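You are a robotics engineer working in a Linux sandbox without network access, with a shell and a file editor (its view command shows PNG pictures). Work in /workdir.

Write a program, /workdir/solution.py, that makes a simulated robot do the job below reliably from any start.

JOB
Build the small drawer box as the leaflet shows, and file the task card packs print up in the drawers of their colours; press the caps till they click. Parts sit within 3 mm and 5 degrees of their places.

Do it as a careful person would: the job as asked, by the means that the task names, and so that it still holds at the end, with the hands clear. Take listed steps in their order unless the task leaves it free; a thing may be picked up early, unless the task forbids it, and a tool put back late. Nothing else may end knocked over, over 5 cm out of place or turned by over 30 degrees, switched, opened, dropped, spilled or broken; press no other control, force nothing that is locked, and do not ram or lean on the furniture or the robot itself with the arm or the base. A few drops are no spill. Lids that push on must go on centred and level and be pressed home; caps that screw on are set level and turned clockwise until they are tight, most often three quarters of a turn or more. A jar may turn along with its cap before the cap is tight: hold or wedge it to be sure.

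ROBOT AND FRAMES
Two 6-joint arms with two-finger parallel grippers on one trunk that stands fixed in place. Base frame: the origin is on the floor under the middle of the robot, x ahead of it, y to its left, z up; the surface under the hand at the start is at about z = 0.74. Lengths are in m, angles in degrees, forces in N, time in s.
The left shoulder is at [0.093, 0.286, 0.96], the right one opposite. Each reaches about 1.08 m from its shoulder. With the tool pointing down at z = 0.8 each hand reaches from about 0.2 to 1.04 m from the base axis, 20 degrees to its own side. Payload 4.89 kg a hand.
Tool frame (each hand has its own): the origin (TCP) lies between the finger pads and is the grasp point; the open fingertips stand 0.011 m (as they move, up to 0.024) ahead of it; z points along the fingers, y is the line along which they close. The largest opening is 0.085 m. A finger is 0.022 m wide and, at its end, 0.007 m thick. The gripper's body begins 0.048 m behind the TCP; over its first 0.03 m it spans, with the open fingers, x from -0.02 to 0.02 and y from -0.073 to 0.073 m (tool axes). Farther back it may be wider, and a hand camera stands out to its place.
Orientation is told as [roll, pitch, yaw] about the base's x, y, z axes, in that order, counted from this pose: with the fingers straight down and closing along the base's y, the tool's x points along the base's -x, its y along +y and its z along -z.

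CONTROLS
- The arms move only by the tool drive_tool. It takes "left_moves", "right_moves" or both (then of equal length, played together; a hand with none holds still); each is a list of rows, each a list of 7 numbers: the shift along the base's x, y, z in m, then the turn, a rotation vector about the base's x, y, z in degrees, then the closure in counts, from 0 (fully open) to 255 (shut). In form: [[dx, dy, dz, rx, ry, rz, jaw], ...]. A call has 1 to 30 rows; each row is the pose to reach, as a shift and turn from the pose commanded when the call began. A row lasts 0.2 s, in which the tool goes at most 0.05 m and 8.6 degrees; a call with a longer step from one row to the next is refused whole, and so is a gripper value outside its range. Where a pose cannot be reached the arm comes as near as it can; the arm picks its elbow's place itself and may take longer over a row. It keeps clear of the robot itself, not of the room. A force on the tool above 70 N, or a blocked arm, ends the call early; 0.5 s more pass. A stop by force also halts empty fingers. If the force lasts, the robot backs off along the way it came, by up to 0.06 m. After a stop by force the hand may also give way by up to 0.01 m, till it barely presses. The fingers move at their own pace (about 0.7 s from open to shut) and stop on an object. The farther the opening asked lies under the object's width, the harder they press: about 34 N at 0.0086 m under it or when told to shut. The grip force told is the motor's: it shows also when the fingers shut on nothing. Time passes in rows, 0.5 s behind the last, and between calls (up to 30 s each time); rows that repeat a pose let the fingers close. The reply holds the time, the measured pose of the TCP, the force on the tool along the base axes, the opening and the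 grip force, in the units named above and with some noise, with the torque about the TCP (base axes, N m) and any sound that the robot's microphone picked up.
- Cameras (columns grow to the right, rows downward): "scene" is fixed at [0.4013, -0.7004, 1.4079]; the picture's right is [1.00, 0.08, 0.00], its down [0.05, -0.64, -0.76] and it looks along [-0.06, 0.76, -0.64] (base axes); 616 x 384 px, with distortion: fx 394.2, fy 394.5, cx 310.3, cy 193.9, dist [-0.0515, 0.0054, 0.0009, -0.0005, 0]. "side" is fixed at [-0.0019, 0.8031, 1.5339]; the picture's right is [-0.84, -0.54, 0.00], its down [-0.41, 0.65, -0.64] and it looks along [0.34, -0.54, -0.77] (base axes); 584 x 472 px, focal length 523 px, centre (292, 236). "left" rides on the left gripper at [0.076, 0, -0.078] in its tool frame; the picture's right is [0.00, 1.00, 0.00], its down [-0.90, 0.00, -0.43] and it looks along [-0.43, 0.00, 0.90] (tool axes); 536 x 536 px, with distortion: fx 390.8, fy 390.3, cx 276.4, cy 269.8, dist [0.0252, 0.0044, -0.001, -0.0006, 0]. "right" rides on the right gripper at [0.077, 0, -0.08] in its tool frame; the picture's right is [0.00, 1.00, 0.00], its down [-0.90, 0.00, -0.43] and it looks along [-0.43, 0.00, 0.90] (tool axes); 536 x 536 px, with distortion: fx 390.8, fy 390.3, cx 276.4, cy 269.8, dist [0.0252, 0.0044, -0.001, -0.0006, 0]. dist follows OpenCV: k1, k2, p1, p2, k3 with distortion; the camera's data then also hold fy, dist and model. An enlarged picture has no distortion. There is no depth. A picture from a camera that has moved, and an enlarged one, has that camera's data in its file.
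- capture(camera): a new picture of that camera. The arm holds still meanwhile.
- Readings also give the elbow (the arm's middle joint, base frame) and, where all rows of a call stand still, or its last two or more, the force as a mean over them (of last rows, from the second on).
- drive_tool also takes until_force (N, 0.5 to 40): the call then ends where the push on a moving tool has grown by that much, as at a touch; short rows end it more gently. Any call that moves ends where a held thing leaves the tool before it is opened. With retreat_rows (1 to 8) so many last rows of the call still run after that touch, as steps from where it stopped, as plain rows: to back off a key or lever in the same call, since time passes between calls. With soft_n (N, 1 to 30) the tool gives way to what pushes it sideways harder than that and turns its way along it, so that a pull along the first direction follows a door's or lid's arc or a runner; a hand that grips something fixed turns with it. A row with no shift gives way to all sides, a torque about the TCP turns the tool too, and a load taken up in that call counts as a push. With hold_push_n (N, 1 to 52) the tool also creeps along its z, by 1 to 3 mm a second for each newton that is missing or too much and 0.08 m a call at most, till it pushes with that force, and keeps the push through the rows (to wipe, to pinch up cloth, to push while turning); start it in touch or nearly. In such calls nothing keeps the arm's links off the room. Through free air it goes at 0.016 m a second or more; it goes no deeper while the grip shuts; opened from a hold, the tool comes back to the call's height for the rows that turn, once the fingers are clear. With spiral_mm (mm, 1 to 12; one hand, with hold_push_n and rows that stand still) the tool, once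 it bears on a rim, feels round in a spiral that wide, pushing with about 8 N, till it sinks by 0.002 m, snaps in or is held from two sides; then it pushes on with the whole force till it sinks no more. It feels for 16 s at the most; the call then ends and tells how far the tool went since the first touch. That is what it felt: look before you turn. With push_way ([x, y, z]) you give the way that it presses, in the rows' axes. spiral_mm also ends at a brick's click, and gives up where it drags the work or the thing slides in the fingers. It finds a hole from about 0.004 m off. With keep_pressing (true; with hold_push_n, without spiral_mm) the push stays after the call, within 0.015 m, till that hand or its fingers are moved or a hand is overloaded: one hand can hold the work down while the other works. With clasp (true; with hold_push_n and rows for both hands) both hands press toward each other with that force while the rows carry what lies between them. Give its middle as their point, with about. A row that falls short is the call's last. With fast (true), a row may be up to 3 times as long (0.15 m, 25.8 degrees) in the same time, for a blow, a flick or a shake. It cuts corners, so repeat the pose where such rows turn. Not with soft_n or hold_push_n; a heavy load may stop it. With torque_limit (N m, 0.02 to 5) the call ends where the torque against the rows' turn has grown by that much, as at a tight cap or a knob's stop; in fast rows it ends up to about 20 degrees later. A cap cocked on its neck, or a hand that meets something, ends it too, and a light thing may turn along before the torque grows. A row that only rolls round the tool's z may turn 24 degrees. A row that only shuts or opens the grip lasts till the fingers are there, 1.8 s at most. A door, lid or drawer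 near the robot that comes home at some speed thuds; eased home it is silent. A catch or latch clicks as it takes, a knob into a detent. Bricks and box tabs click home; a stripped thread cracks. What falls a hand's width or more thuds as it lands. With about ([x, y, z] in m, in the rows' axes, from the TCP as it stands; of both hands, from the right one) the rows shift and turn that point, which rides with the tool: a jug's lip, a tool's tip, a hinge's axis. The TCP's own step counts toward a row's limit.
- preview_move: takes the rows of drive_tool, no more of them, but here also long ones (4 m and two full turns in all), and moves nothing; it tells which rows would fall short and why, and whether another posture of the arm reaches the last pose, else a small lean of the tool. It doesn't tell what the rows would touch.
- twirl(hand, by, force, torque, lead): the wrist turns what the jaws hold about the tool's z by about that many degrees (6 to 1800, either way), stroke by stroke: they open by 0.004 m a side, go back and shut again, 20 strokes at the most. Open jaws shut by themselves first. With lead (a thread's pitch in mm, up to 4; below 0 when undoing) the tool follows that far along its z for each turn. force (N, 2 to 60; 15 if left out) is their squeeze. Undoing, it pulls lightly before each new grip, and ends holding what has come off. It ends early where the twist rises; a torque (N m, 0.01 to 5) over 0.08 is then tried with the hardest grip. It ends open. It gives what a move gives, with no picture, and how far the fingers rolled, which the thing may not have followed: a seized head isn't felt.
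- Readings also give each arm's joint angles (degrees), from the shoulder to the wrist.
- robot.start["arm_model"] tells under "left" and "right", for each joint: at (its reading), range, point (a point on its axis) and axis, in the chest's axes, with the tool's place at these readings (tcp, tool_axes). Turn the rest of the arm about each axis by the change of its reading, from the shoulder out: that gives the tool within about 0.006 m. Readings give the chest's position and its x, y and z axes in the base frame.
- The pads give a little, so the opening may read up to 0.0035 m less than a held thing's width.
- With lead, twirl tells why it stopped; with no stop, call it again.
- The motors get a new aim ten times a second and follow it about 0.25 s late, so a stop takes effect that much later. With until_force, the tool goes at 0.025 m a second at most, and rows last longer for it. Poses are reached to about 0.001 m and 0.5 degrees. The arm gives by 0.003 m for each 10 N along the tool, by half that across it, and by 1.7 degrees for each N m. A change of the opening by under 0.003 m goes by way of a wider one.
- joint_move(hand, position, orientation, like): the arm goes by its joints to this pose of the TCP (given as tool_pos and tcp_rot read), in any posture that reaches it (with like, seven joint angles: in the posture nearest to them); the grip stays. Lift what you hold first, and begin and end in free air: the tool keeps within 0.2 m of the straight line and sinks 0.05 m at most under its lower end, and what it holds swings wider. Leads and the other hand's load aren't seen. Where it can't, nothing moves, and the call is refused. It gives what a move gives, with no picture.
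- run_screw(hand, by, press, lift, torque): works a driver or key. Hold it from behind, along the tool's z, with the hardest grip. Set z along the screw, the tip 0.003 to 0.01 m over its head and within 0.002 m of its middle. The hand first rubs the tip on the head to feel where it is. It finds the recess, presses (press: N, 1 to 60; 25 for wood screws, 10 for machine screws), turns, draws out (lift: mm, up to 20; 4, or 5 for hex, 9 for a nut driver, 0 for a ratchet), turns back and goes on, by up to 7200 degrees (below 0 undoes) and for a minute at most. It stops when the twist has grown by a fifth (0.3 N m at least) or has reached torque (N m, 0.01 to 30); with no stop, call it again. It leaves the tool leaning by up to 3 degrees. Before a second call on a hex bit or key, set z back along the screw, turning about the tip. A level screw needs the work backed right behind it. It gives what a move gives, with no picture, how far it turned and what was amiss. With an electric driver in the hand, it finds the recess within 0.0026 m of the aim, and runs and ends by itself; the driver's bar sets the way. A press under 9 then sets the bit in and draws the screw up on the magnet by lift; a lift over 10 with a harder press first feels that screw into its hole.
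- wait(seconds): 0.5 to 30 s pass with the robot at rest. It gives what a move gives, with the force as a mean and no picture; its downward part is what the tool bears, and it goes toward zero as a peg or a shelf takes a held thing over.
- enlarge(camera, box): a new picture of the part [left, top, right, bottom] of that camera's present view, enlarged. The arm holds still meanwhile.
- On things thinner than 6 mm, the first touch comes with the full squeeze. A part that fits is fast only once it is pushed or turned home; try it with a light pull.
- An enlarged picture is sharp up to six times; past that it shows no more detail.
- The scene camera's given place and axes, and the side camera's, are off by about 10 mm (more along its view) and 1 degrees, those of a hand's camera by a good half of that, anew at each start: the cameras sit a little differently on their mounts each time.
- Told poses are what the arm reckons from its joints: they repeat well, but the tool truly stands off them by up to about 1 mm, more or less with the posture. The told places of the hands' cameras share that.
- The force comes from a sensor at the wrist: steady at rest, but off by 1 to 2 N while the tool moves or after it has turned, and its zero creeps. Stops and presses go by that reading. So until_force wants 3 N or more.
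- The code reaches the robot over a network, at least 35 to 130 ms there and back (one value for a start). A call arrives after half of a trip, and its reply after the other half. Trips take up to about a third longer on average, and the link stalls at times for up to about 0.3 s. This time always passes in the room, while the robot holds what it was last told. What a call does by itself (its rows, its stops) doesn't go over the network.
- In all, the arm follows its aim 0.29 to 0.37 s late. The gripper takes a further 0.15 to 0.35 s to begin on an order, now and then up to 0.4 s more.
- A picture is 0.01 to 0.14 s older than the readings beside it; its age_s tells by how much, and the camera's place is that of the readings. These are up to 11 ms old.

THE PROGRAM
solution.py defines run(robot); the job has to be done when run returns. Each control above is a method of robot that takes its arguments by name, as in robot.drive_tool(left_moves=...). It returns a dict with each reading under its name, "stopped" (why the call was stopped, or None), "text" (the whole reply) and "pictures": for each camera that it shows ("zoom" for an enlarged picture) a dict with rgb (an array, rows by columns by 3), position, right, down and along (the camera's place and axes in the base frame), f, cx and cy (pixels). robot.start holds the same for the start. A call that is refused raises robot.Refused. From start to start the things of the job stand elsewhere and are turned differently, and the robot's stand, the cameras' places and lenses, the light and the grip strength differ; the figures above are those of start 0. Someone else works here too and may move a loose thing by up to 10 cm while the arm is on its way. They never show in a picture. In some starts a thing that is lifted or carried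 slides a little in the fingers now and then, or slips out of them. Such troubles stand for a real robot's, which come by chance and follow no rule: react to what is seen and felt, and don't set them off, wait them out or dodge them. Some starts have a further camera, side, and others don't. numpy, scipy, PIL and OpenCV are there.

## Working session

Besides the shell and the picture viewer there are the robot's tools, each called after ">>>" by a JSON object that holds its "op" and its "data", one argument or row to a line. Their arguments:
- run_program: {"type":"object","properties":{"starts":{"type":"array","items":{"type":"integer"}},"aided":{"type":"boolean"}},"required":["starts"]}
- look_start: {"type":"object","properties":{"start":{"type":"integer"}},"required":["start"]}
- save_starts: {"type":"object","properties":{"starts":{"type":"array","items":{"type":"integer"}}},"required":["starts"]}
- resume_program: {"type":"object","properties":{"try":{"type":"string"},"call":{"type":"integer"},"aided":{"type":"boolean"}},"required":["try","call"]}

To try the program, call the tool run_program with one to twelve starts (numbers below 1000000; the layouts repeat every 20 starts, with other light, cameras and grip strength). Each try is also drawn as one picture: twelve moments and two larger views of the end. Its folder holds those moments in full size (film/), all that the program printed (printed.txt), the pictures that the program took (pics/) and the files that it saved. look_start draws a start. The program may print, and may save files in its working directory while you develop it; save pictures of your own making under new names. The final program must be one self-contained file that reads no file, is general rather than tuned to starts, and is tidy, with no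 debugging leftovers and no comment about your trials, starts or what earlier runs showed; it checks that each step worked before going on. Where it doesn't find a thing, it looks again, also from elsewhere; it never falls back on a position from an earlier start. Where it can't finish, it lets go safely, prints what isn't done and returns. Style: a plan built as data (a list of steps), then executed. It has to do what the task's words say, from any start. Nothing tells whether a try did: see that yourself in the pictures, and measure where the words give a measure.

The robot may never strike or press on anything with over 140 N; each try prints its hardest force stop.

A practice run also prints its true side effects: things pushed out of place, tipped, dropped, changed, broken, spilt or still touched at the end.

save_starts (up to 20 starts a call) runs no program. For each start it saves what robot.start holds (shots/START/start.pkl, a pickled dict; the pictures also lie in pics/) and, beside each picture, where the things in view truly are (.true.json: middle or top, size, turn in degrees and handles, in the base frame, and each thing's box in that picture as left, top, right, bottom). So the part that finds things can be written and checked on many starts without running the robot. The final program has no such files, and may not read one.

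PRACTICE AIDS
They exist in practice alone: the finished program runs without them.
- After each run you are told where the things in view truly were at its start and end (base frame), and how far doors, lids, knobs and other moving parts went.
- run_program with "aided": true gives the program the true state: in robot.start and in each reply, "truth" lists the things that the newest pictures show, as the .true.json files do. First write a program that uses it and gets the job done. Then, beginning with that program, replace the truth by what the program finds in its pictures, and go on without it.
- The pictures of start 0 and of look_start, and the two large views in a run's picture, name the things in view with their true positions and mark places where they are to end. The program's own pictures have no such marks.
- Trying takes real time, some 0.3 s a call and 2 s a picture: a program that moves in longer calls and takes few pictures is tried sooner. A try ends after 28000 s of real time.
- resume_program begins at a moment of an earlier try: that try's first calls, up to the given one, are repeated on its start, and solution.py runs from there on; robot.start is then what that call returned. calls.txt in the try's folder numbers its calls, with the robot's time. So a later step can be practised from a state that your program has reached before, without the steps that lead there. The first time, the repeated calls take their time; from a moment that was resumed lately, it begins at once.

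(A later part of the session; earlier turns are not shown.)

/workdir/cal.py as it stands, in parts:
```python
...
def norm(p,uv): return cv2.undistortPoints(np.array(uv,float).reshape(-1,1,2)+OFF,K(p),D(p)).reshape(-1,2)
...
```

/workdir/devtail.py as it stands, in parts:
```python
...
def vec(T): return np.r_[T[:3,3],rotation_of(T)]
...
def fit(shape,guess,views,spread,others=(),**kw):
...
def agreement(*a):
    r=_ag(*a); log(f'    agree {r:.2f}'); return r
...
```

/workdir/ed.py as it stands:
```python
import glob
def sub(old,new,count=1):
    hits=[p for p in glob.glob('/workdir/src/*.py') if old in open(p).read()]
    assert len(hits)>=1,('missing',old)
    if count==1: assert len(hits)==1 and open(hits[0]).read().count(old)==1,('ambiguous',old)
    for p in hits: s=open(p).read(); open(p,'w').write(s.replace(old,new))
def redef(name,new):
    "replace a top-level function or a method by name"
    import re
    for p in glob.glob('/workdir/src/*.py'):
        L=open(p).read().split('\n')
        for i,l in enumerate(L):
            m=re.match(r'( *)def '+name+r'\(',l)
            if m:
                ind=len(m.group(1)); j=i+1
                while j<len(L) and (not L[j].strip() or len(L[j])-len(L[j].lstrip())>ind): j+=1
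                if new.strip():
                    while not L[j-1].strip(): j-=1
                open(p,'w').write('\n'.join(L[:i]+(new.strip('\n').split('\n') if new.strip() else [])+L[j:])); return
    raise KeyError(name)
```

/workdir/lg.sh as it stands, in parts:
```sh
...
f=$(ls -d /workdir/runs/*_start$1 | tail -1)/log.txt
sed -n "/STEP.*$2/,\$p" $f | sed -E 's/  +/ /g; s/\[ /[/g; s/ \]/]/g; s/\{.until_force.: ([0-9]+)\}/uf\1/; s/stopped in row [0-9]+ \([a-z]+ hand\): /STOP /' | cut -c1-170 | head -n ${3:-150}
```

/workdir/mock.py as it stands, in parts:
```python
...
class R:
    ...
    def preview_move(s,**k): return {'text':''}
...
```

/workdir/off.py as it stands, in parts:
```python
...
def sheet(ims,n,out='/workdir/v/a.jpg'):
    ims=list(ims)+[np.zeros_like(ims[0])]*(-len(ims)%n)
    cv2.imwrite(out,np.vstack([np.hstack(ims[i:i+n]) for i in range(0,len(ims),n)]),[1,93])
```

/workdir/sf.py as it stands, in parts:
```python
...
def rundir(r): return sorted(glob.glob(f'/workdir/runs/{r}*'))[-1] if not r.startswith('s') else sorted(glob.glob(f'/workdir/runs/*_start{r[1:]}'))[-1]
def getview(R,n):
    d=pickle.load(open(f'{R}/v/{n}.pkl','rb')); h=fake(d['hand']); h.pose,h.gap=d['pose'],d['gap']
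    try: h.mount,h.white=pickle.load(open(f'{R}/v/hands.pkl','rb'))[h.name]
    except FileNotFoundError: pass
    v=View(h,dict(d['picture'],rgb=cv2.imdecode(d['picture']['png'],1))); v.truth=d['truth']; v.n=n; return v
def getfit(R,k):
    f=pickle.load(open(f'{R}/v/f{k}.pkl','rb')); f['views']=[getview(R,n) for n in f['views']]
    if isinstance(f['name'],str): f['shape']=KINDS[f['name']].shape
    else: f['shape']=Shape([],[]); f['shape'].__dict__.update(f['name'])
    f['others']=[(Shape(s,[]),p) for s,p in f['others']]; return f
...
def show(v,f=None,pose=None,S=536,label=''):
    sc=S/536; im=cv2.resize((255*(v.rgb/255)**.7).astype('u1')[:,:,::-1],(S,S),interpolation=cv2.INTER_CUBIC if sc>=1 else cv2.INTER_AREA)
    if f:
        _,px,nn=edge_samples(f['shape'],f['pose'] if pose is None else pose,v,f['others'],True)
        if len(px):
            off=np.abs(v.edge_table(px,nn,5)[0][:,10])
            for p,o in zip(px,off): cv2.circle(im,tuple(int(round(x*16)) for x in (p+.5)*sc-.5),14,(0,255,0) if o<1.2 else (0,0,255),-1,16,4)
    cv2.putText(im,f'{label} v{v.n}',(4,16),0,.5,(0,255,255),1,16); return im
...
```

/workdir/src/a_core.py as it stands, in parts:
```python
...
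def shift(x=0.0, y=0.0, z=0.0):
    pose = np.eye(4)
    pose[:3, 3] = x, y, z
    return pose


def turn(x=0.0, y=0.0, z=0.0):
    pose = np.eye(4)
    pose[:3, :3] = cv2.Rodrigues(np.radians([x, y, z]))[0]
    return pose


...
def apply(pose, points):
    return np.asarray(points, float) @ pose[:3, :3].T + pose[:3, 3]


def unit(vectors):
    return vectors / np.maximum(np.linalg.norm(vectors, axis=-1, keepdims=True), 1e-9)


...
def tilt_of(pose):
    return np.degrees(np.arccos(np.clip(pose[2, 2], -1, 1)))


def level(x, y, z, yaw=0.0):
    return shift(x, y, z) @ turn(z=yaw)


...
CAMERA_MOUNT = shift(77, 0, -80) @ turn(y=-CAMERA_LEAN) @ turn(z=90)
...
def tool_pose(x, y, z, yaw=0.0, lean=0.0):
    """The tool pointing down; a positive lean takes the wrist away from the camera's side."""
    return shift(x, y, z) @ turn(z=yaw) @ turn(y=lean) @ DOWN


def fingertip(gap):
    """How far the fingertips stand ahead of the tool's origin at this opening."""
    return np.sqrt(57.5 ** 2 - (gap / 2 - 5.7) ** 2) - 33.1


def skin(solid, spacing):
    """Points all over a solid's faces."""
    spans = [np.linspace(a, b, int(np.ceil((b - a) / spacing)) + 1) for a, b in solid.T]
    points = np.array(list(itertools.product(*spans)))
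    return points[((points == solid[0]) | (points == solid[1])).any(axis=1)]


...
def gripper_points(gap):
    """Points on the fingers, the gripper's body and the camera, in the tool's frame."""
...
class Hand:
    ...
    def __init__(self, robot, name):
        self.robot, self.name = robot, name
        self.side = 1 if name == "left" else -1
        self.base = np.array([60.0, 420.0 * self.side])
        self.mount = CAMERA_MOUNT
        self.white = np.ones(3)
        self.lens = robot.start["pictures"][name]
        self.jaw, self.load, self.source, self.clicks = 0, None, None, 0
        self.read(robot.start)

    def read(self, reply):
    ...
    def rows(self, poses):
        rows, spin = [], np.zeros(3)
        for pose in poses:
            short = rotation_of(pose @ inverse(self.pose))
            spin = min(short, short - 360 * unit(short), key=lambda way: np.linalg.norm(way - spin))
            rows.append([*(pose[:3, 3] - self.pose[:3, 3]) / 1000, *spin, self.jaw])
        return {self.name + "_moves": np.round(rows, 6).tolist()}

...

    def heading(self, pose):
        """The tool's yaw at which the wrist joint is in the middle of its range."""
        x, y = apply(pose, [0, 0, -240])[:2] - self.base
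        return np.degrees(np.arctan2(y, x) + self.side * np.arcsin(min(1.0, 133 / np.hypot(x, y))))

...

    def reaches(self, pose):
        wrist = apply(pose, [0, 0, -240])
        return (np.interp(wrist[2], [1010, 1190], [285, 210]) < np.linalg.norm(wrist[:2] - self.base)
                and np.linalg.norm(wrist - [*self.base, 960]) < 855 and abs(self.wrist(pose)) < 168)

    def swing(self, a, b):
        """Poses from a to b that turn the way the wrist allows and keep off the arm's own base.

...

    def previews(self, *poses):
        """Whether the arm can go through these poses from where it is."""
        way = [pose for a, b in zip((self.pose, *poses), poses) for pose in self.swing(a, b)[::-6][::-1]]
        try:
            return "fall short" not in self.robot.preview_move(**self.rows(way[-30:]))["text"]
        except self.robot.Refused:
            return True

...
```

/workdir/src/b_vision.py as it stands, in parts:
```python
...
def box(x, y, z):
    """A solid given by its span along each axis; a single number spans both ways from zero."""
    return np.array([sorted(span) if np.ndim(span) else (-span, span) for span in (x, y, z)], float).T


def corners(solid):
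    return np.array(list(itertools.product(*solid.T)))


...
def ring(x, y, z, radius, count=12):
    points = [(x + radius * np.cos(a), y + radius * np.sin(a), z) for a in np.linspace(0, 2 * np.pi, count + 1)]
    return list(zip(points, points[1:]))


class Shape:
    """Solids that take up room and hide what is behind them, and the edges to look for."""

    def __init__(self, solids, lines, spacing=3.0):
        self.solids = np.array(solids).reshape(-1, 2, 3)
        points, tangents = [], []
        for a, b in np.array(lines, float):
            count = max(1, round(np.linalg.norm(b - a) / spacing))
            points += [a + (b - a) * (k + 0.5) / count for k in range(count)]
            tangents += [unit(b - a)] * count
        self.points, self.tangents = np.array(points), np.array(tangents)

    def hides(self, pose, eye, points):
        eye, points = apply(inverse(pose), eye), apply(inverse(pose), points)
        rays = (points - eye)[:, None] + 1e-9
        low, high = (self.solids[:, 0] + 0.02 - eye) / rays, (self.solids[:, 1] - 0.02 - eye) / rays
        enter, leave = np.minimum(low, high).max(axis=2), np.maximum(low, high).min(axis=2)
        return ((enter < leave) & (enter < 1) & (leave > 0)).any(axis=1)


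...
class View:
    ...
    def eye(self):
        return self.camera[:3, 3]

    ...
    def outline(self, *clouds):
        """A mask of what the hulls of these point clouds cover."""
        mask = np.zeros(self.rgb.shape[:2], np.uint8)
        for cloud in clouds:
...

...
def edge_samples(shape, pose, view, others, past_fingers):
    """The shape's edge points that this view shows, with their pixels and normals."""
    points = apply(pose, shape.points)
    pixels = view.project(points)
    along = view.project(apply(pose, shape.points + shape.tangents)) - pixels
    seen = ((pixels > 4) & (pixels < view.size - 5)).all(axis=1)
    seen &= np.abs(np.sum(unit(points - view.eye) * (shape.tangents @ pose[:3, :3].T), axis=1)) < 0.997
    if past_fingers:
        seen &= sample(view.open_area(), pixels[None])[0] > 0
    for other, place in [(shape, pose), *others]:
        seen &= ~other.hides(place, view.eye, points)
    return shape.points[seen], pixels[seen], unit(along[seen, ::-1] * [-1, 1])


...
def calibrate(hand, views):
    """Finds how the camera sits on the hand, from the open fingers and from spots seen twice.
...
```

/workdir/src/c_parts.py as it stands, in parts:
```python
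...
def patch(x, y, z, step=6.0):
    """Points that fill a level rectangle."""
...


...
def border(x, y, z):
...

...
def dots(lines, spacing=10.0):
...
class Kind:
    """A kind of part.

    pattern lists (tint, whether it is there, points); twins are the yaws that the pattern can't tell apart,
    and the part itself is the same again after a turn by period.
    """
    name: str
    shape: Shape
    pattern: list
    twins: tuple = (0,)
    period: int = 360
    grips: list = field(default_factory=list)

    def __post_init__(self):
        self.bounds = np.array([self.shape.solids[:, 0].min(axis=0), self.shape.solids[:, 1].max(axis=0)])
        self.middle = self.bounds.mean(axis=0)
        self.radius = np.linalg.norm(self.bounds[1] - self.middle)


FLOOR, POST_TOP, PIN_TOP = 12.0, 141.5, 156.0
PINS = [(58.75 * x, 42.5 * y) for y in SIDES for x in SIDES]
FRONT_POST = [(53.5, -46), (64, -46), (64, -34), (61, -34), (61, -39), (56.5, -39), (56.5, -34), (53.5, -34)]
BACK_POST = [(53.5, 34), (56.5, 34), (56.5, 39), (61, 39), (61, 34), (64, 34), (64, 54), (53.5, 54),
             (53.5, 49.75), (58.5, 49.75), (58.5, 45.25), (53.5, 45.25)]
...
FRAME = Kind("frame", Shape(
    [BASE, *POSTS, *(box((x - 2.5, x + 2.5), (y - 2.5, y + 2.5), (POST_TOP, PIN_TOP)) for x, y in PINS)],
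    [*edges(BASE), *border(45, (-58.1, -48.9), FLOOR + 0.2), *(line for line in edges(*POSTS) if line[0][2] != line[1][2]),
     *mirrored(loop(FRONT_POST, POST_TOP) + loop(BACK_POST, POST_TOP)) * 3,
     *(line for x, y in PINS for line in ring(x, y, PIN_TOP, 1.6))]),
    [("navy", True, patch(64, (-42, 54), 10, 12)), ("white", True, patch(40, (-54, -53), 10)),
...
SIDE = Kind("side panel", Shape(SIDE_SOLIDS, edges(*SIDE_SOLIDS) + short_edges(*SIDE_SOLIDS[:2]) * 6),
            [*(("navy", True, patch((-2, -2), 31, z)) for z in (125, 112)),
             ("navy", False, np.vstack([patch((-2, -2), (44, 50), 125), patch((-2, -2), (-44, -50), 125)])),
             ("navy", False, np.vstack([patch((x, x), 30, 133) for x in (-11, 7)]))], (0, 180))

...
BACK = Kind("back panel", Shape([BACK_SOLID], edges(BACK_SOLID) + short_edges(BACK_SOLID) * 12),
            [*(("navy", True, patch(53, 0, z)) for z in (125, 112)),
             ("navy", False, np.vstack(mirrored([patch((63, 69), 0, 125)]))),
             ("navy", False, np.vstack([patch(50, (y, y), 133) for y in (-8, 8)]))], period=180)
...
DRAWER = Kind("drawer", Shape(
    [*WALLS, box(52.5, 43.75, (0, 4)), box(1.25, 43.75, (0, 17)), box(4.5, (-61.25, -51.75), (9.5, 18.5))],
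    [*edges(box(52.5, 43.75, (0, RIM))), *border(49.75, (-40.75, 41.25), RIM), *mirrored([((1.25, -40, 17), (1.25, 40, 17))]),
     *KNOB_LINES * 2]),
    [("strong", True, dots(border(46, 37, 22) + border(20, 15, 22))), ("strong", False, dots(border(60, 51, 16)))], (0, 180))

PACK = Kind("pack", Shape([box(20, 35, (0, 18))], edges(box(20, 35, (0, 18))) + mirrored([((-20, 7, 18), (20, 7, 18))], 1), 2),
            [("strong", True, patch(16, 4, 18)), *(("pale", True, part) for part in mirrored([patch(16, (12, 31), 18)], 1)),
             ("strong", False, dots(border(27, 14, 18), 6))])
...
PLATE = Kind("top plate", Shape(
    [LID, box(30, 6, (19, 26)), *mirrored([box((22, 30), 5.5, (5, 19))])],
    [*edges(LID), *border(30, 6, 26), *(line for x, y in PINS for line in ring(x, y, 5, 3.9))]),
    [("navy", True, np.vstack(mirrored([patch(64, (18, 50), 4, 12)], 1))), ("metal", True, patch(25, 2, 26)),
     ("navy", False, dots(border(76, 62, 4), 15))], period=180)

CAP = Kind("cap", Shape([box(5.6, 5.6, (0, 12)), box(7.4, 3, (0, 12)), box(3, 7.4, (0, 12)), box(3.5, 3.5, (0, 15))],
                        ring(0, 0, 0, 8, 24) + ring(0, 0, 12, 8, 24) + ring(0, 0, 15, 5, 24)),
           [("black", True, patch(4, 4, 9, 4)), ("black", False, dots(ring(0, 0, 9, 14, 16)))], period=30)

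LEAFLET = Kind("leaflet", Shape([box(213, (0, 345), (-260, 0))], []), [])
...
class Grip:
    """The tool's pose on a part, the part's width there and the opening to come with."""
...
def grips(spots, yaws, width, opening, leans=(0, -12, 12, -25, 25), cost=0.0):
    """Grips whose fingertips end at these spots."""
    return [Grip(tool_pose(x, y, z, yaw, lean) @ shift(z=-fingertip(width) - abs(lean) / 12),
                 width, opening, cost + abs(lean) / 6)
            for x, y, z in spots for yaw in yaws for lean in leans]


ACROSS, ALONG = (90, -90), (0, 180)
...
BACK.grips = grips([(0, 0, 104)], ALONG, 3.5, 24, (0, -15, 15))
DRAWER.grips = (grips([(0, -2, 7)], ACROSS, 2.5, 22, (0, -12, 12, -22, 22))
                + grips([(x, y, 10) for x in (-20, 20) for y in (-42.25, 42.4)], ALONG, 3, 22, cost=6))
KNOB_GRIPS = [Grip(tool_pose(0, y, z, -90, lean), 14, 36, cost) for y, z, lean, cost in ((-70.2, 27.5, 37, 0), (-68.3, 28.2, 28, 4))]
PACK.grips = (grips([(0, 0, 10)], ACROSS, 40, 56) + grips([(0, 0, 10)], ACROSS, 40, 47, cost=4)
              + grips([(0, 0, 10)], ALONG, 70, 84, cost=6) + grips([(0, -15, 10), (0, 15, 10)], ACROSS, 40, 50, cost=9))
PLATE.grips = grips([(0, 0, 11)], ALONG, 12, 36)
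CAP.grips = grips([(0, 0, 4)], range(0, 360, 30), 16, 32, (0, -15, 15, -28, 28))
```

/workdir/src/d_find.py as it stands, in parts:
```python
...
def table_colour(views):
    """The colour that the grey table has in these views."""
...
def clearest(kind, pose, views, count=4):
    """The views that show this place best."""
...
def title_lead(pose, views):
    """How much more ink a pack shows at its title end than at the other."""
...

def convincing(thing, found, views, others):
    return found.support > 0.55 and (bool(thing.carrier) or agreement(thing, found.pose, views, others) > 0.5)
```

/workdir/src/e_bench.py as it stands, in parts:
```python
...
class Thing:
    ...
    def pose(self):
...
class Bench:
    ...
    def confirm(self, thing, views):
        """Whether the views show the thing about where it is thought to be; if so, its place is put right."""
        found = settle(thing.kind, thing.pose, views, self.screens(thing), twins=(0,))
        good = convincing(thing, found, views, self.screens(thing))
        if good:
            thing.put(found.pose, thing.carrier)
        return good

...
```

```bash
cd /workdir && for s in 0 1 4 2; do echo == $s; sed -n '/STEP slide in the back/,/STEP lay/p' runs/023_start$s/log.txt | grep -E "STEP|FAIL|measure (side|back)|fit_panel.*force.: 6|take |aim |check_seated|approach (side|back)" | sed -E 's/  +/ /g; s/\[ /[/g; s/ \]/]/g; s/\{.until_force.: ([0-9]+)\}/uf\1/; s/stopped in row ([0-9]+) .*/STOP\1 /' | cut -c1-115; done
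```

```text
== 0
STEP slide in the back panel t=280 cpu=48 call=123
 fit60 approach back v[40] s=0.85 n=196 d=[-0.1 -0.2 0.2 -0.1 0.2 -0.1] at [484.5 -60.4 745.7]
 #139 take r [484.6 -63.4 873.4] F[-0.2 0.2 -0.2] g3.6 
 fit62 measure back v[42] s=0.72 n=71 d=[-0.2 -0.2 -0.3 -0.1 -0.1 -0.2] at [496.8 130. 911.4]
 fit63 aim frame v[43] s=0.88 n=947 d=[0.5 -0.4 -0.3 -0.1 -0. 0.1] at [425.5 129.7 739.8]
 #150 fit_panel r [473.4 130.3 879.6] F[-0.1 0. 1.] g3.6 uf6 STOP7 
 fit64 check_seated back v[44] s=0.90 n=93 d=[0. 0.2 0.2 0.1 0. 0.] at [473. 130. 751.9]
STEP slide in side panel 1 t=344 cpu=53 call=154
 fit65 approach side v[45] s=0.85 n=321 d=[0.2 -0. 0.8 0. -0. 0.] at [485.2 -100.2 745.7]
 #162 take r [485.1 -101.9 875.7] F[0. 0.1 0.] g6.8 
 fit67 measure side v[47] s=0.87 n=148 d=[0. -0.5 -2.2 -0.2 0.1 -0.4] at [425. 47.2 909.5]
 fit68 aim frame v[48] s=0.87 n=874 d=[-0.1 -0.7 -0. -0.1 -0.1 0.1] at [425. 129.9 739.7]
 #174 fit_panel r [425.7 73.3 888.4] F[0.2 -0.4 0.4] g6.8 uf6 STOP4 
 FAIL slide in side panel 1 : Setback('the side panel sticks in its grooves') ['fit_panel:1412']
STEP free the hands t=383 cpu=54 call=174
STEP find what has moved t=398 cpu=54 call=180
STEP slide in side panel 1 t=409 cpu=57 call=189
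 fit73 approach side v[52] s=0.85 n=343 d=[0.6 -0. 0.7 -0. -0.1 0.2] at [484.4 -100.5 746.]
 #197 take r [484.5 -102.5 877.3] F[-0.2 0.3 0.] g6.8 
 fit75 measure side v[54] s=0.93 n=175 d=[-0.1 0.8 -1.5 0.8 -0. 0.1] at [426.3 47.8 911.3]
 fit76 aim frame v[55] s=0.83 n=735 d=[0.5 1. 0.3 -0.1 -0.1 0.4] at [426.4 129.6 740.]
 #209 fit_panel r [427.7 73.1 883.6] F[-1. 0.1 0.5] g6.8 uf6 STOP6 
 fit77 check_seated side v[56] s=0.90 n=142 d=[-0.3 -2.2 1.6 -1.3 0.1 0.4] at [425. 71.3 753.6]
STEP slide in side panel 2 t=449 cpu=58 call=213
 fit78 approach side v[57] s=0.87 n=309 d=[0.6 0.1 -0.3 0.2 0. -0.4] at [484.5 -19.7 745.5]
 #223 take l [485.4 -22. 875.4] F[0.3 -0.4 0.4] g6.8 
 fit80 measure side v[59] s=0.87 n=156 d=[-0.2 0.4 1.8 0.2 0.2 -0.2] at [425.7 211.6 913.9]
 fit81 aim frame v[60] s=0.95 n=673 d=[-0.6 -0.5 -0.2 -0.1 0.1 -0.] at [425.9 130.4 739.8]
 #234 fit_panel l [426.2 186.9 881.6] F[-0.3 -0.1 1.4] g6.8 uf6 STOP5 
 fit82 check_seated side v[61] s=0.80 n=141 d=[-0.3 -0.5 2.7 -0.7 0.2 0.1] at [425.9 188.6 754.5]
 fit83 check_seated frame v[64, 62, 63] s=0.89 n=1349 d=[0.2 -0.5 -0.1 -0.2 -0.1 -0.1] at [425.6 129.9 739.7]
 fit84 check_seated side v[62, 64, 63] s=0.77 n=532 d=[-0.1 -0.8 0.8 -0.1 -0.1 -0.] at [425.8 188.6 752.3]
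STEP lay the green drawer before the box t=507 cpu=61 call=247
== 1
STEP slide in the back panel t=252 cpu=45 call=89
 fit50 approach back v[30] s=0.85 n=205 d=[-0.3 -0.1 -0. -0. 0.2 -0.1] at [484.8 -210.4 746.1]
 #104 take r [485.6 -213.5 874.4] F[-0.4 -0.2 0.2] g3.7 
 fit52 measure back v[32] s=1.00 n=111 d=[-0.1 -0.3 0.4 -0.1 -0.2 -0.1] at [501.6 -3.2 912.2]
 fit53 aim frame v[33] s=0.87 n=959 d=[-0.3 0.4 -0.2 0.1 -0.1 -0.1] at [429.9 -3.1 739.7]
 #115 fit_panel r [477.5 -2.4 882.9] F[-0.1 0.3 0.2] g3.7 uf6 STOP5 
 FAIL slide in the back panel : Setback('the back panel sticks in its grooves') ['fit_panel:1412']
STEP free the hands t=299 cpu=47 call=115
STEP find what has moved t=314 cpu=48 call=120
STEP slide in the back panel t=328 cpu=49 call=129
 fit56 approach back v[39] s=0.88 n=217 d=[0.6 0.6 -0. 0.2 -0.2 0.1] at [485.5 -210. 746.2]
 #144 take r [485.3 -214.8 874.5] F[-0.1 0.2 0.] g3.7 
 fit58 measure back v[41] s=1.00 n=119 d=[-0.1 0.2 0.3 0.1 0.2 -0.1] at [501.4 -2.7 912.4]
 fit59 aim frame v[42] s=0.86 n=945 d=[0.4 0.8 0.1 0.1 -0.1 -0.] at [430. -3.2 740.1]
 #155 fit_panel r [477.5 -3.7 880.6] F[-0.1 0.5 0.6] g3.7 uf6 STOP6 
 fit60 check_seated back v[43] s=0.95 n=88 d=[0. 0.1 -0.1 0. -0.2 -0.2] at [477.4 -3.2 752.]
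STEP slide in side panel 1 t=385 cpu=51 call=159
 fit61 approach side v[44] s=0.91 n=309 d=[0.2 -0.2 -0.2 -0.1 -0.1 -0.1] at [485. -250.1 745.8]
 #167 take r [485. -251.7 876.6] F[0.4 -0.1 -0.4] g6.7 
 fit63 measure side v[46] s=0.94 n=162 d=[0.2 -0.3 -1.1 0.2 0. 0.7] at [429.3 -85.4 911.2]
 fit64 aim frame v[47] s=0.88 n=839 d=[-0.6 0.1 0.2 0. 0. 0.] at [429.9 -2.3 740.3]
 #187 fit_panel r [429.7 -58.3 882.6] F[-0.9 -1. 0.5] g6.7 uf6 STOP7 
 fit65 check_seated side v[48] s=0.93 n=141 d=[-1.3 -2.2 1.7 -1.3 0.3 -0.2] at [427.2 -59.9 754.]
STEP slide in side panel 2 t=439 cpu=52 call=191
 fit66 approach side v[49] s=0.90 n=308 d=[-0.4 0.1 0.2 -0. 0.1 -0.2] at [484.9 -170.4 745.7]
 #200 take r [485.1 -171.9 876.9] F[-0.3 -0.4 0.1] g6.7 
 FAIL slide in side panel 2 : Setback('something slipped out of the right hand') ['fit_panel:1401', 'travel:939', '
STEP free the hands t=453 cpu=53 call=202
STEP find what has moved t=456 cpu=53 call=205
STEP slide in side panel 2 t=475 cpu=55 call=220
 fit72 approach side v[56] s=0.85 n=345 d=[-0.4 0.4 1.9 0.4 -0.5 -0.1] at [482.5 -169.2 744.9]
 #228 take r [484.2 -179.4 875.1] F[-0.5 -0.1 -0.4] g6.7 
 fit74 measure side v[58] s=0.96 n=170 d=[0.3 0.5 -4.1 -0.1 0. 0.7] at [428.9 80.7 908.2]
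 fit75 aim frame v[59] s=0.93 n=654 d=[-0.6 -0. -0.1 -0. -0. -0.5] at [429.8 -1.8 740.2]
 #243 fit_panel r [432.3 55.3 887.7] F[0.5 0.1 0.9] g6.7 uf6 STOP5 
 fit76 check_seated side v[60] s=0.85 n=140 d=[0.1 0.2 1.8 -0. -0. -0.5] at [430.5 57. 753.9]
STEP lay the green drawer before the box t=525 cpu=57 call=247
== 4
STEP slide in the back panel t=221 cpu=32 call=88
 fit50 approach back v[30] s=0.82 n=230 d=[0.1 0.4 0.9 0.1 0.1 0.1] at [485.4 -10.7 746.1]
 #104 take r [485.3 -14. 874.5] F[0. 0. 0.2] g3.6 
 fit52 measure back v[32] s=0.90 n=113 d=[-0.4 -0.2 -1.8 -0.1 -0.2 -0.4] at [511.9 179.6 909.6]
 fit53 aim frame v[33] s=0.92 n=1010 d=[-0.1 0.1 0.2 0.1 -0.1 -0.1] at [440.3 179.9 739.7]
 #119 fit_panel r [487. 180.3 885.1] F[1. 0. 0.8] g3.6 uf6 STOP5 
 FAIL slide in the back panel : Setback('the back panel sticks in its grooves') ['fit_panel:1412']
STEP free the hands t=282 cpu=34 call=119
STEP find what has moved t=298 cpu=34 call=124
STEP slide in the back panel t=312 cpu=36 call=133
 fit56 approach back v[39] s=0.80 n=227 d=[0.4 -0.3 0.7 0. -0.1 -0.1] at [485.2 -10.2 746.1]
 #148 take r [484.7 -15.6 874.7] F[0.1 0.2 -0.1] g3.6 
 fit58 measure back v[41] s=0.96 n=118 d=[0.3 0.1 -1.1 0. -0.1 -0.3] at [511.3 180.4 910.6]
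 fit59 aim frame v[42] s=0.91 n=1000 d=[-0.1 0.1 -0.3 0.1 -0.1 -0.] at [440. 180.6 739.6]
 #159 fit_panel r [487.1 180.5 880.7] F[0.1 0.2 0.8] g3.6 uf6 STOP7 
 fit60 check_seated back v[43] s=0.92 n=121 d=[-0.5 -0.2 1.9 0.1 0.7 0.2] at [487.1 181.4 753.5]
STEP slide in side panel 1 t=363 cpu=38 call=163
 fit61 approach side v[44] s=0.91 n=346 d=[0.6 -0.2 -0.5 -0.1 -0.1 -0.] at [486. -50.7 746.]
 #171 take r [485.8 -52.4 876.2] F[0. -0.1 -0.1] g6.8 
 fit63 measure side v[46] s=0.96 n=157 d=[0. -0.1 -0.5 -0.1 0. -0.3] at [439.5 98. 911.]
 fit64 aim frame v[47] s=0.93 n=932 d=[0.5 0.3 0.1 0.1 -0.2 -0.] at [440.1 180.3 739.7]
 #183 fit_panel r [440.2 123.8 882.2] F[-0.1 -0.4 0.6] g6.8 uf6 STOP7 
 fit65 check_seated side v[48] s=0.87 n=197 d=[0.4 0.3 1.9 0.3 -0.4 -0.] at [440.4 121.6 753.6]
STEP slide in side panel 2 t=404 cpu=39 call=187
 fit66 approach side v[49] s=0.96 n=333 d=[0.8 0.4 0.3 0. -0.3 -0.] at [484.9 29.6 745.8]
 #196 take l [484.9 27.3 875.8] F[0.3 -0.9 -0.2] g6.8 
 fit68 measure side v[51] s=0.97 n=166 d=[0.4 -0.3 -0.8 -0. -0. 0.6] at [439.7 262.7 911.6]
 fit69 aim frame v[52] s=0.93 n=682 d=[-0.5 -1.6 0.7 -0.1 0.1 0.1] at [438.4 181.2 740.4]
 #207 fit_panel l [438.2 237.9 881.9] F[1.5 -0.4 0.2] g6.8 uf6 STOP8 
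 fit70 check_seated side v[53] s=0.85 n=133 d=[0.3 0.1 -0.3 -0.1 -0.1 -0.5] at [438.4 240. 752.]
STEP lay the green drawer before the box t=444 cpu=40 call=211
== 2
STEP slide in the back panel t=324 cpu=51 call=126
 fit59 approach back v[40] s=0.89 n=250 d=[-0.3 -0.3 -0.3 0.1 0. -0.1] at [484.6 -110.5 745.9]
 #142 take r [484.9 -113.3 873.9] F[0.1 -0.2 -0.1] g3.5 
 fit61 measure back v[42] s=1.00 n=109 d=[0.3 0.3 -0.5 0. -0.4 -0.2] at [521.1 68. 911.3]
 fit62 aim frame v[43] s=0.89 n=994 d=[-0.1 0.9 -0.5 0.1 -0.1 -0.1] at [449.7 68.5 739.8]
 #153 fit_panel r [496.6 68.2 879.9] F[0.3 0.2 0.6] g3.5 uf6 STOP7 
 fit63 check_seated back v[44] s=0.87 n=61 d=[0. -0.1 -0.9 -0. -0.2 -0.2] at [496.8 68.5 750.9]
STEP slide in side panel 1 t=387 cpu=53 call=157
 fit64 approach side v[45] s=0.89 n=340 d=[1.3 -0.4 -0.3 -0. -0.3 -0.] at [485. -69.4 745.8]
 #165 take r [484.7 -71.3 876.4] F[-0.4 0.4 -0.2] g6.8 
 fit66 measure side v[47] s=0.97 n=161 d=[0.1 0. -0.9 -0. 0. -0.1] at [448.5 -13.5 910.4]
 fit67 aim frame v[48] s=0.88 n=876 d=[1.1 -0.3 -0.4 -0. -0.2 -0.] at [449.1 67.5 739.4]
 #177 fit_panel r [449.1 11.4 882.4] F[-0.3 -0.2 1.1] g6.8 uf6 STOP6 
 fit68 check_seated side v[49] s=0.84 n=203 d=[1.1 1.9 2.1 1.3 -0.6 -0.] at [450.9 8.3 753.5]
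STEP slide in side panel 2 t=430 cpu=54 call=181
 fit69 approach side v[50] s=0.91 n=368 d=[0.2 0.2 0.5 0. 0.1 -0.2] at [484.4 -150.3 745.9]
 #189 take r [484.4 -151.9 876.4] F[-0.3 0.1 -0.4] g6.8 
 fit71 measure side v[52] s=0.91 n=170 d=[-0.1 -0.5 -0.8 0.1 -0. 0.] at [450.9 150.2 910.5]
 fit72 aim frame v[53] s=0.88 n=602 d=[-0.1 -0.1 0.6 -0.1 -0.1 0.] at [449.1 68.2 740.]
 #200 fit_panel r [448.8 125.9 882.2] F[0. 0.1 1.2] g6.8 uf6 STOP7 
 fit73 check_seated side v[54] s=0.94 n=164 d=[0.1 -1.9 1.9 -1.4 0.1 0.2] at [451.2 127.2 753.9]
STEP lay the green drawer before the box t=466 cpu=55 call=204
```

```bash
cd /workdir && grep -E "cap|agree|STEP" runs/023_start13/log.txt | sed -E 's/  +/ /g; s/\[ /[/g; s/ \]/]/g' | cut -c1-130 | head -50
```

```text
STEP find the parts t=0 cpu=0 call=0
 fit28 spot cap v[0, 2, 1, 4] s=0.82 n=197 d=[0. -0.1 3.1 0.1 0. 0.] at [431.3 429.9 746.1]
 fit29 spot cap v[1, 0, 3] s=0.70 n=113 d=[0.7 0.1 2.8 0. 0.2 -0.] at [542.9 551.3 745.8]
 fit30 spot cap v[1, 3, 2, 5] s=0.68 n=162 d=[2.8 -1.2 -4.3 -0.3 -0. 0.] at [721.8 493.1 738.7]
 fit31 spot cap v[5, 4, 6, 2] s=0.63 n=151 d=[-1.8 -1.1 -1.1 0.5 0.6 -0.] at [372.4 232.9 741.9]
 fit32 spot cap v[0, 1, 3] s=0.46 n=73 d=[-5. 0.6 -2.8 -0. 0. 0.] at [389.3 562.8 740.2]
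 fit33 spot cap v[8, 7] s=0.60 n=73 d=[-0.2 -1.4 -2.9 -0.2 -0.3 0.] at [621.7 -510. 740.1]
 fit34 spot cap v[8] s=0.31 n=11 d=[3.7 -2.8 -2.7 -0. 0.2 0.] at [726.7 -634.8 740.3]
 fit35 spot cap v[8, 7] s=0.53 n=63 d=[-0.8 -0.3 -2.9 -0. -0. 0.] at [621.6 -524. 740.1]
 fit36 spot cap v[7, 11, 10, 9] s=0.46 n=83 d=[-1.6 0.4 1. 0. -0. 0.] at [319.7 -306.7 744.]
 fit37 spot cap v[16, 17] s=0.98 n=121 d=[-0.3 0.1 0.1 0.1 -0.2 0.] at [543. 551.6 745.9]
 agree 1.00
 fit38 spot cap v[18, 19] s=0.65 n=83 d=[0.7 -0.8 0.5 0.5 0.1 0.] at [722.7 493.7 739.1]
 agree 1.00
 fit39 spot cap v[21, 20] s=0.44 n=54 d=[2.1 0.6 -2.2 -0.2 -0.2 -0.] at [374.5 233.6 739.7]
 fit40 spot cap v[22, 23] s=0.34 n=41 d=[-0.2 -0.1 -1.2 -0. 0.2 -0.] at [621.5 -510.1 739.]
 fit41 spot cap v[25, 24] s=0.31 n=37 d=[-2. 0.2 -3.1 0.4 -0. 0.] at [622.1 -526. 736.9]
 fit42 spot cap v[26, 27] s=0.22 n=26 d=[0.5 -1.2 -0.5 -0.2 0. 0.] at [388.1 563. 739.8]
 fit43 spot cap v[28, 29] s=0.24 n=19 d=[-0.8 1.2 1.3 -0. 0.1 -0.] at [318.2 -306.8 745.3]
 FAIL find the parts : Setback('a cap is not to be seen') ['survey:1365']
STEP find the parts t=201 cpu=33 call=82
 fit44 spot cap v[35, 34, 32, 30] s=0.62 n=156 d=[-1.3 1.7 -1. -0.1 -0.6 0.] at [373.2 233.2 742.]
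 fit45 spot cap v[30, 31, 33] s=0.46 n=83 d=[-2.1 0.5 1.7 0. 0.1 0.] at [388.2 562.1 744.7]
 fit46 spot cap v[38, 37] s=0.57 n=68 d=[-0.8 0. 0.2 0.3 0.2 0.] at [621.9 -509.4 743.2]
 fit47 spot cap v[44, 45] s=0.44 n=53 d=[-0.3 -0.1 -2. 0.2 0.4 -0.] at [373.4 232.9 740.1]
 fit48 spot cap v[46, 47] s=0.36 n=43 d=[-0.1 -0.3 -1.4 -0.1 0.1 0.] at [622.1 -509.1 741.8]
 fit49 spot cap v[48, 49] s=0.26 n=32 d=[-1.6 1.2 0.3 -0. 0.1 0.] at [389.5 563.6 745.]
 FAIL find the parts : Setback('a cap is not to be seen') ['survey:1365']
STEP find the parts t=300 cpu=41 call=133
STEP find the parts t=347 cpu=45 call=155
STEP find the parts t=396 cpu=48 call=178
STEP take the hands away t=438 cpu=52 call=201
END t=442 cpu=52 pics=80 {'drive_tool': (101, 265), 'capture': (58, 69), 'preview_move': (22, 13), 'enlarge': (22, 22)}
```

```bash
cd /workdir && S=390 python3 sf.py 023_start13 37 38 39 47
```

```text
(no output)
```

View /workdir/v/a.jpg

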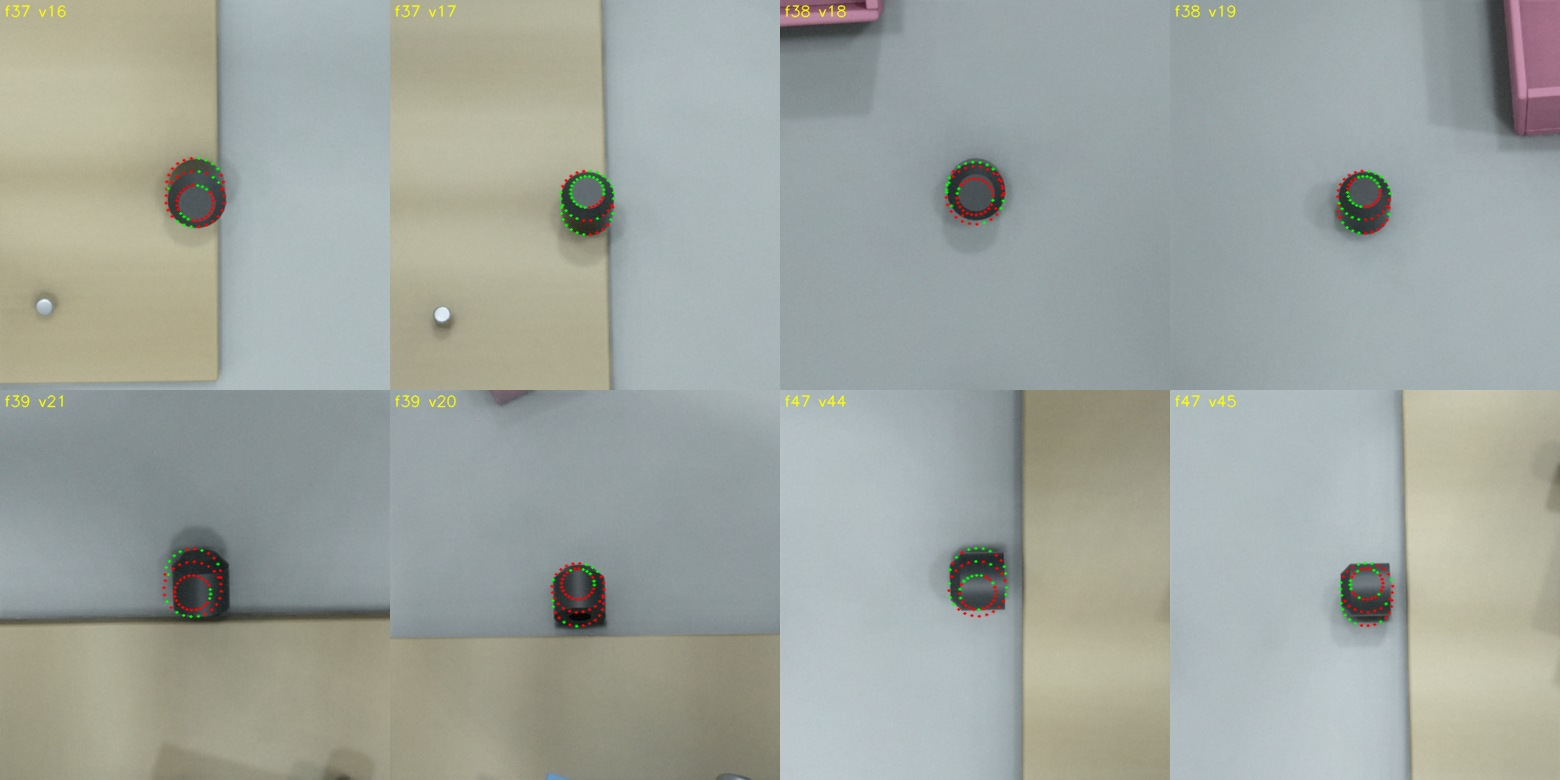

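```bash
cd /workdir && cp -r src src_023 && cat > e1.py <<'EOF'
from ed import *
# ---- core
sub('''    def heading(self, pose):''','''    def joints(self, pose):
        """Points along the wrist and the near end of the forearm."""
        heading = np.radians(self.heading(pose))
        across, wrist = np.array([-np.sin(heading), np.cos(heading), 0]), apply(pose, [0, 0, -240])
        knuckle = wrist - 100 * unit(np.cross(pose[:3, 2], across))
        return np.array([wrist, knuckle, *(knuckle + across * self.side * out for out in (65, 130))])

    def body(self, pose, gap):
        """Points on the gripper and the wrist with the tool in this pose."""
        housings = self.joints(pose)[:, None] + 65 * unit(skin(box(1, 1, 1), 1))
        return np.vstack([apply(pose, gripper_points(round(gap))), *housings])

    def heading(self, pose):''')
redef('reaches','''
    def reaches(self, pose):
        wrist = apply(pose, [0, 0, -240])
        return (np.interp(wrist[2], [1010, 1190], [285, 210]) < np.linalg.norm(wrist[:2] - self.base)
                and np.linalg.norm(wrist[:2] - [130, -410 * self.side]) > 240
                and np.linalg.norm(wrist - [*self.base, 960]) < 855 and abs(self.wrist(pose)) < 168)
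''')
redef('previews','''
    def follows(self, poses):
        """Whether the arm can go through these poses from where it is."""
        try:
            return "fall short" not in self.robot.preview_move(**self.rows(poses[::-(len(poses) // 30 + 1)][::-1]))["text"]
        except self.robot.Refused:
            return True
''')
sub('''        self.mount = CAMERA_MOUNT
        self.white''','''        self.rest = tool_pose(290, 850 * self.side, 1080, 40 * self.side)
        self.mount = CAMERA_MOUNT
        self.white''')
# ---- vision
sub('''    """Solids that take up room and hide what is behind them, and the edges to look for."""

    def __init__(self, solids, lines, spacing=3.0):
        self.solids = np.array(solids).reshape(-1, 2, 3)
        points, tangents = [], []
        for a, b in np.array(lines, float):
            count = max(1, round(np.linalg.norm(b - a) / spacing))
            points += [a + (b - a) * (k + 0.5) / count for k in range(count)]
            tangents += [unit(b - a)] * count
        self.points, self.tangents = np.array(points), np.array(tangents)
''','''    """Solids that take up room and hide what is behind them, and the edges to look for.

    Contours are lines that show only where they form the outline.
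    """

    def __init__(self, solids, lines, spacing=3.0, contours=()):
        self.solids = np.array(solids).reshape(-1, 2, 3)
        points, tangents, sharp = [], [], []
        for index, (a, b) in enumerate(np.array([*lines, *contours], float)):
            count = max(1, round(np.linalg.norm(b - a) / spacing))
            points += [a + (b - a) * (k + 0.5) / count for k in range(count)]
            tangents += [unit(b - a)] * count
            sharp += [index < len(lines)] * count
        self.points, self.tangents, self.sharp = np.array(points), np.array(tangents), np.array(sharp)
''')
sub('''    if past_fingers:
''','''    if not shape.sharp.all():
        hull = cv2.convexHull(np.float32(pixels))
        depths = np.array([cv2.pointPolygonTest(hull, pixel, True) for pixel in pixels.tolist()])
        seen &= shape.sharp | (depths < 0.005 * np.ptp(pixels, axis=0).min())
    if past_fingers:
''')
# ---- parts
sub('''    pattern lists (tint, whether it is there, points); twins are the yaws that the pattern can't tell apart,
    and the part itself is the same again after a turn by period.''','''    pattern lists (tint, whether it is there, points); twins are the turns that the pattern can't tell apart,
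    and the part itself is the same again after a yaw by period.''')
sub("    twins: tuple = (0,)\n","    twins: tuple = ()\n")
sub('''        self.radius = np.linalg.norm(self.bounds[1] - self.middle)
''','''        self.radius = np.linalg.norm(self.bounds[1] - self.middle)

    def tipped(self, tip):
        """The pose of the part at rest on the origin after it has rolled this far about its y."""
        points = apply(turn(y=tip), corners(self.bounds))
        return shift(-points[:, 0].mean(), 0, -points[:, 2].min()) @ turn(y=tip)
''')
sub("for x in (-11, 7)]))], (0, 180))","for x in (-11, 7)]))], (turn(z=180),))")
sub("dots(border(60, 51, 16)))], (0, 180))","dots(border(60, 51, 16)))], (turn(z=180),))")
sub('''CAP = Kind("cap", Shape([box(5.6, 5.6, (0, 12)), box(7.4, 3, (0, 12)), box(3, 7.4, (0, 12)), box(3.5, 3.5, (0, 15))],
                        ring(0, 0, 0, 8, 24) + ring(0, 0, 12, 8, 24) + ring(0, 0, 15, 5, 24)),
           [("black", True, patch(4, 4, 9, 4)), ("black", False, dots(ring(0, 0, 9, 14, 16)))], period=30)
''','''CAP_RINGS = [ring(0, 0, z, radius, 32) for z, radius in ((0, 8), (12, 8), (15, 5))]
CAP = Kind("cap", Shape(
    [box(5.6, 5.6, (0, 12)), box(7.4, 3, (0, 12)), box(3, 7.4, (0, 12)), box(3.5, 3.5, (0, 15))],
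    ring(0, 0, 0, 3.3, 16) + ring(0, 0, 15, 5, 16), 1.5,
    [*CAP_RINGS[0], *CAP_RINGS[1], *((a, b) for low, high in zip(CAP_RINGS, CAP_RINGS[1:]) for (a, _), (b, _) in zip(low, high))]),
    [("black", True, patch(4, 4, 9, 4)), ("black", False, dots(ring(0, 0, 9, 14, 16)))], period=30)
CAP.twins = (CAP.tipped(180), *(turn(z=yaw) @ CAP.tipped(90) for yaw in range(0, 360, 30)))
''')
sub('''DRAWER.grips = (grips([(0, -2, 7)], ACROSS, 2.5, 22, (0, -12, 12, -22, 22))
                + grips([(x, y, 10) for x in (-20, 20) for y in (-42.25, 42.4)], ALONG, 3, 22, cost=6))
KNOB_GRIPS = [Grip(tool_pose(0, y, z, -90, lean), 14, 36, cost) for y, z, lean, cost in ((-70.2, 27.5, 37, 0), (-68.3, 28.2, 28, 4))]
PACK.grips = (grips([(0, 0, 10)], ACROSS, 40, 56) + grips([(0, 0, 10)], ACROSS, 40, 47, cost=4)
              + grips([(0, 0, 10)], ALONG, 70, 84, cost=6) + grips([(0, -15, 10), (0, 15, 10)], ACROSS, 40, 50, cost=9))
PLATE.grips = grips([(0, 0, 11)], ALONG, 12, 36)
CAP.grips = grips([(0, 0, 4)], range(0, 360, 30), 16, 32, (0, -15, 15, -28, 28))''','''FRONT_GRIPS = grips([(x, -42.25, 8) for x in (-23, 23)], ALONG, 3, 22)
DRAWER.grips = (grips([(0, -2, 7)], ACROSS, 2.5, 22, (0, -12, 12, -22, 22)) + FRONT_GRIPS
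                + grips([(x, 42.4, 8) for x in (-23, 23)], ALONG, 2.5, 22, cost=3))
PACK.grips = (grips([(0, -13, 10)], ACROSS, 40, 56) + grips([(0, y, 10) for y in (-22, -13, 0, 15)], ACROSS, 40, 48, cost=4)
              + grips([(0, 0, 10)], ALONG, 70, 84, cost=6) + grips([(0, 0, 9)], ALONG, 70, 84, (-45, 45, -135, 135), cost=6))
PLATE.grips = grips([(0, 0, 11)], ALONG, 12, 36)
CAP.grips = (grips([(0, 0, 4)], range(0, 360, 30), 16, 32, (0, -15, 15, -28, 28))
             + grips([(-1.2, 0, 4.5), (2, 0, 6)], ALONG, 16, 32, (-45, 45, -135, 135), cost=6))
PUSH = tool_pose(0, -43.75, 14.5, -90, 27) @ shift(-11, 0, -fingertip(36))''')
sub('''    """Grips whose fingertips end at these spots."""
    return [Grip(tool_pose(x, y, z, yaw, lean) @ shift(z=-fingertip(width) - abs(lean) / 12),
                 width, opening, cost + abs(lean) / 6)''','''    """Grips whose fingertips end at these spots; those that lean by 45 degrees or more serve to turn a part over."""
    return [Grip(tool_pose(x, y, z, yaw, lean) @ shift(z=-fingertip(width) - abs(lean) % 45 / 12),
                 width, opening, cost + abs(lean) / 6)''')
# ---- find
redef('settle','''
def settle(kind, guess, views, others):
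    """The best fit of a part that lies about there."""
    views = clearest(kind, guess, views)
    spin = {SIDE: (1.5, 1.5, 3), BACK: (1.5, 1.5, 3), FRAME: (1, 1, 3), CAP: (1 + 8 * abs(guess[2, 0]), 1, 0)}
    return fit(kind.shape, guess, views, (3, 3, 3, *spin.get(kind, (3, 3, 3))), others, shift(*kind.middle))


def identify(kind, guess, views, others):
    """The best fit of a part that lies about there, whichever way round."""
    found = settle(kind, guess, views, others)
    found = max([found, *(settle(kind, guess @ twin, views, others) for twin in kind.twins)],
                key=lambda other: other.support - 0.04 * (tilt_of(other.pose) > 45))
    views = clearest(kind, guess, views)
    if kind is PACK and views and title_lead(found.pose, views) < 0:
        found.pose = found.pose @ turn(z=180)
    return found
''')
redef('convincing','''
def convincing(thing, found, views, others):
    if found.support > 0.8 and found.evidence > 40:
        return True
    return found.support > 0.55 and (bool(thing.carrier) or agreement(thing, found.pose, views, others) > 0.5)
''')
EOF
python3 e1.py && cat > t6.py <<'EOF'
exec(open('sf.py').read().split("if __name__")[0])
R=rundir('023_start13')
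H={}
for n,ks in (('left',range(0,7)),):
    vs=[getview(R,k) for k in ks]; h=vs[0].hand
    for v in vs: v.hand=h
    h.mount=CAMERA_MOUNT; calibrate(h,vs); h.white=table_colour(vs); H[n]=h
ims=[]
for k in (28,29,30,31,37,38,39):
    f=getfit(R,k)
    for v in f['views']: v.hand=H[v.hand.name]
    g=level(*f['guess'][:2,3],743); t=time.time()
    rs=[settle(CAP,g@tw,f['views'],()) for tw in (np.eye(4),*CAP.twins)]
    print(k,round(time.time()-t,1),np.array([r.support for r in rs]))
    r=identify(CAP,g,f['views'],()); print('   ',vec(r.pose),r.support,r.evidence); f['others']=()
    if k>30: ims+=[show(v,f,r.pose,S=1072)[336:736,336:736] for v in f['views']] if k>31 else []
sheet(ims,3)
EOF
python3 t6.py
```

```text
28 1.1 [0.92 0.89 0.75 0.72 0.72 0.79 0.79 0.71 0.72 0.73 0.76 0.77 0.72 0.75]
    [431.45 429.88 746.2   -0.14   0.08  -0.  ] 0.9162162162162162 276.99999999999994
29 0.7 [0.88 0.86 0.77 0.78 0.77 0.74 0.77 0.74 0.76 0.82 0.75 0.81 0.81 0.76]
    [542.81 551.26 745.97   0.08  -0.01   0.  ] 0.884 163.0
30 1.1 [0.87 0.83 0.73 0.76 0.75 0.78 0.8  0.83 0.76 0.8  0.78 0.74 0.83 0.78]
    [721.86 493.18 738.18   0.22  -0.4   -0.  ] 0.8715083798882681 219.99999999999991
31 1.0 [0.66 0.68 0.83 0.75 0.79 0.82 0.77 0.8  0.82 0.72 0.84 0.89 0.85 0.8 ]
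    [372.04 240.4  746.47  68.    70.67 -67.42] 0.8868613138686131 181.0
37 0.5 [0.99 0.82 0.58 0.5  0.49 0.46 0.46 0.48 0.58 0.48 0.51 0.57 0.46 0.53]
    [542.96 551.62 745.87  -0.17   0.03  -0.  ] 0.9940828402366864 166.0
38 0.5 [0.75 0.65 0.46 0.45 0.5  0.52 0.52 0.46 0.56 0.45 0.46 0.56 0.52 0.44]
    [722.56 493.83 739.45  -0.27   0.51  -0.  ] 0.7537688442211056 52.0
39 0.6 [0.49 0.47 0.43 0.38 0.4  0.41 0.37 0.41 0.41 0.43 0.44 0.63 0.46 0.48]
    [372.39 241.02 743.71  67.55  69.38 -68.55] 0.6333333333333333 -15.000000000000004
```

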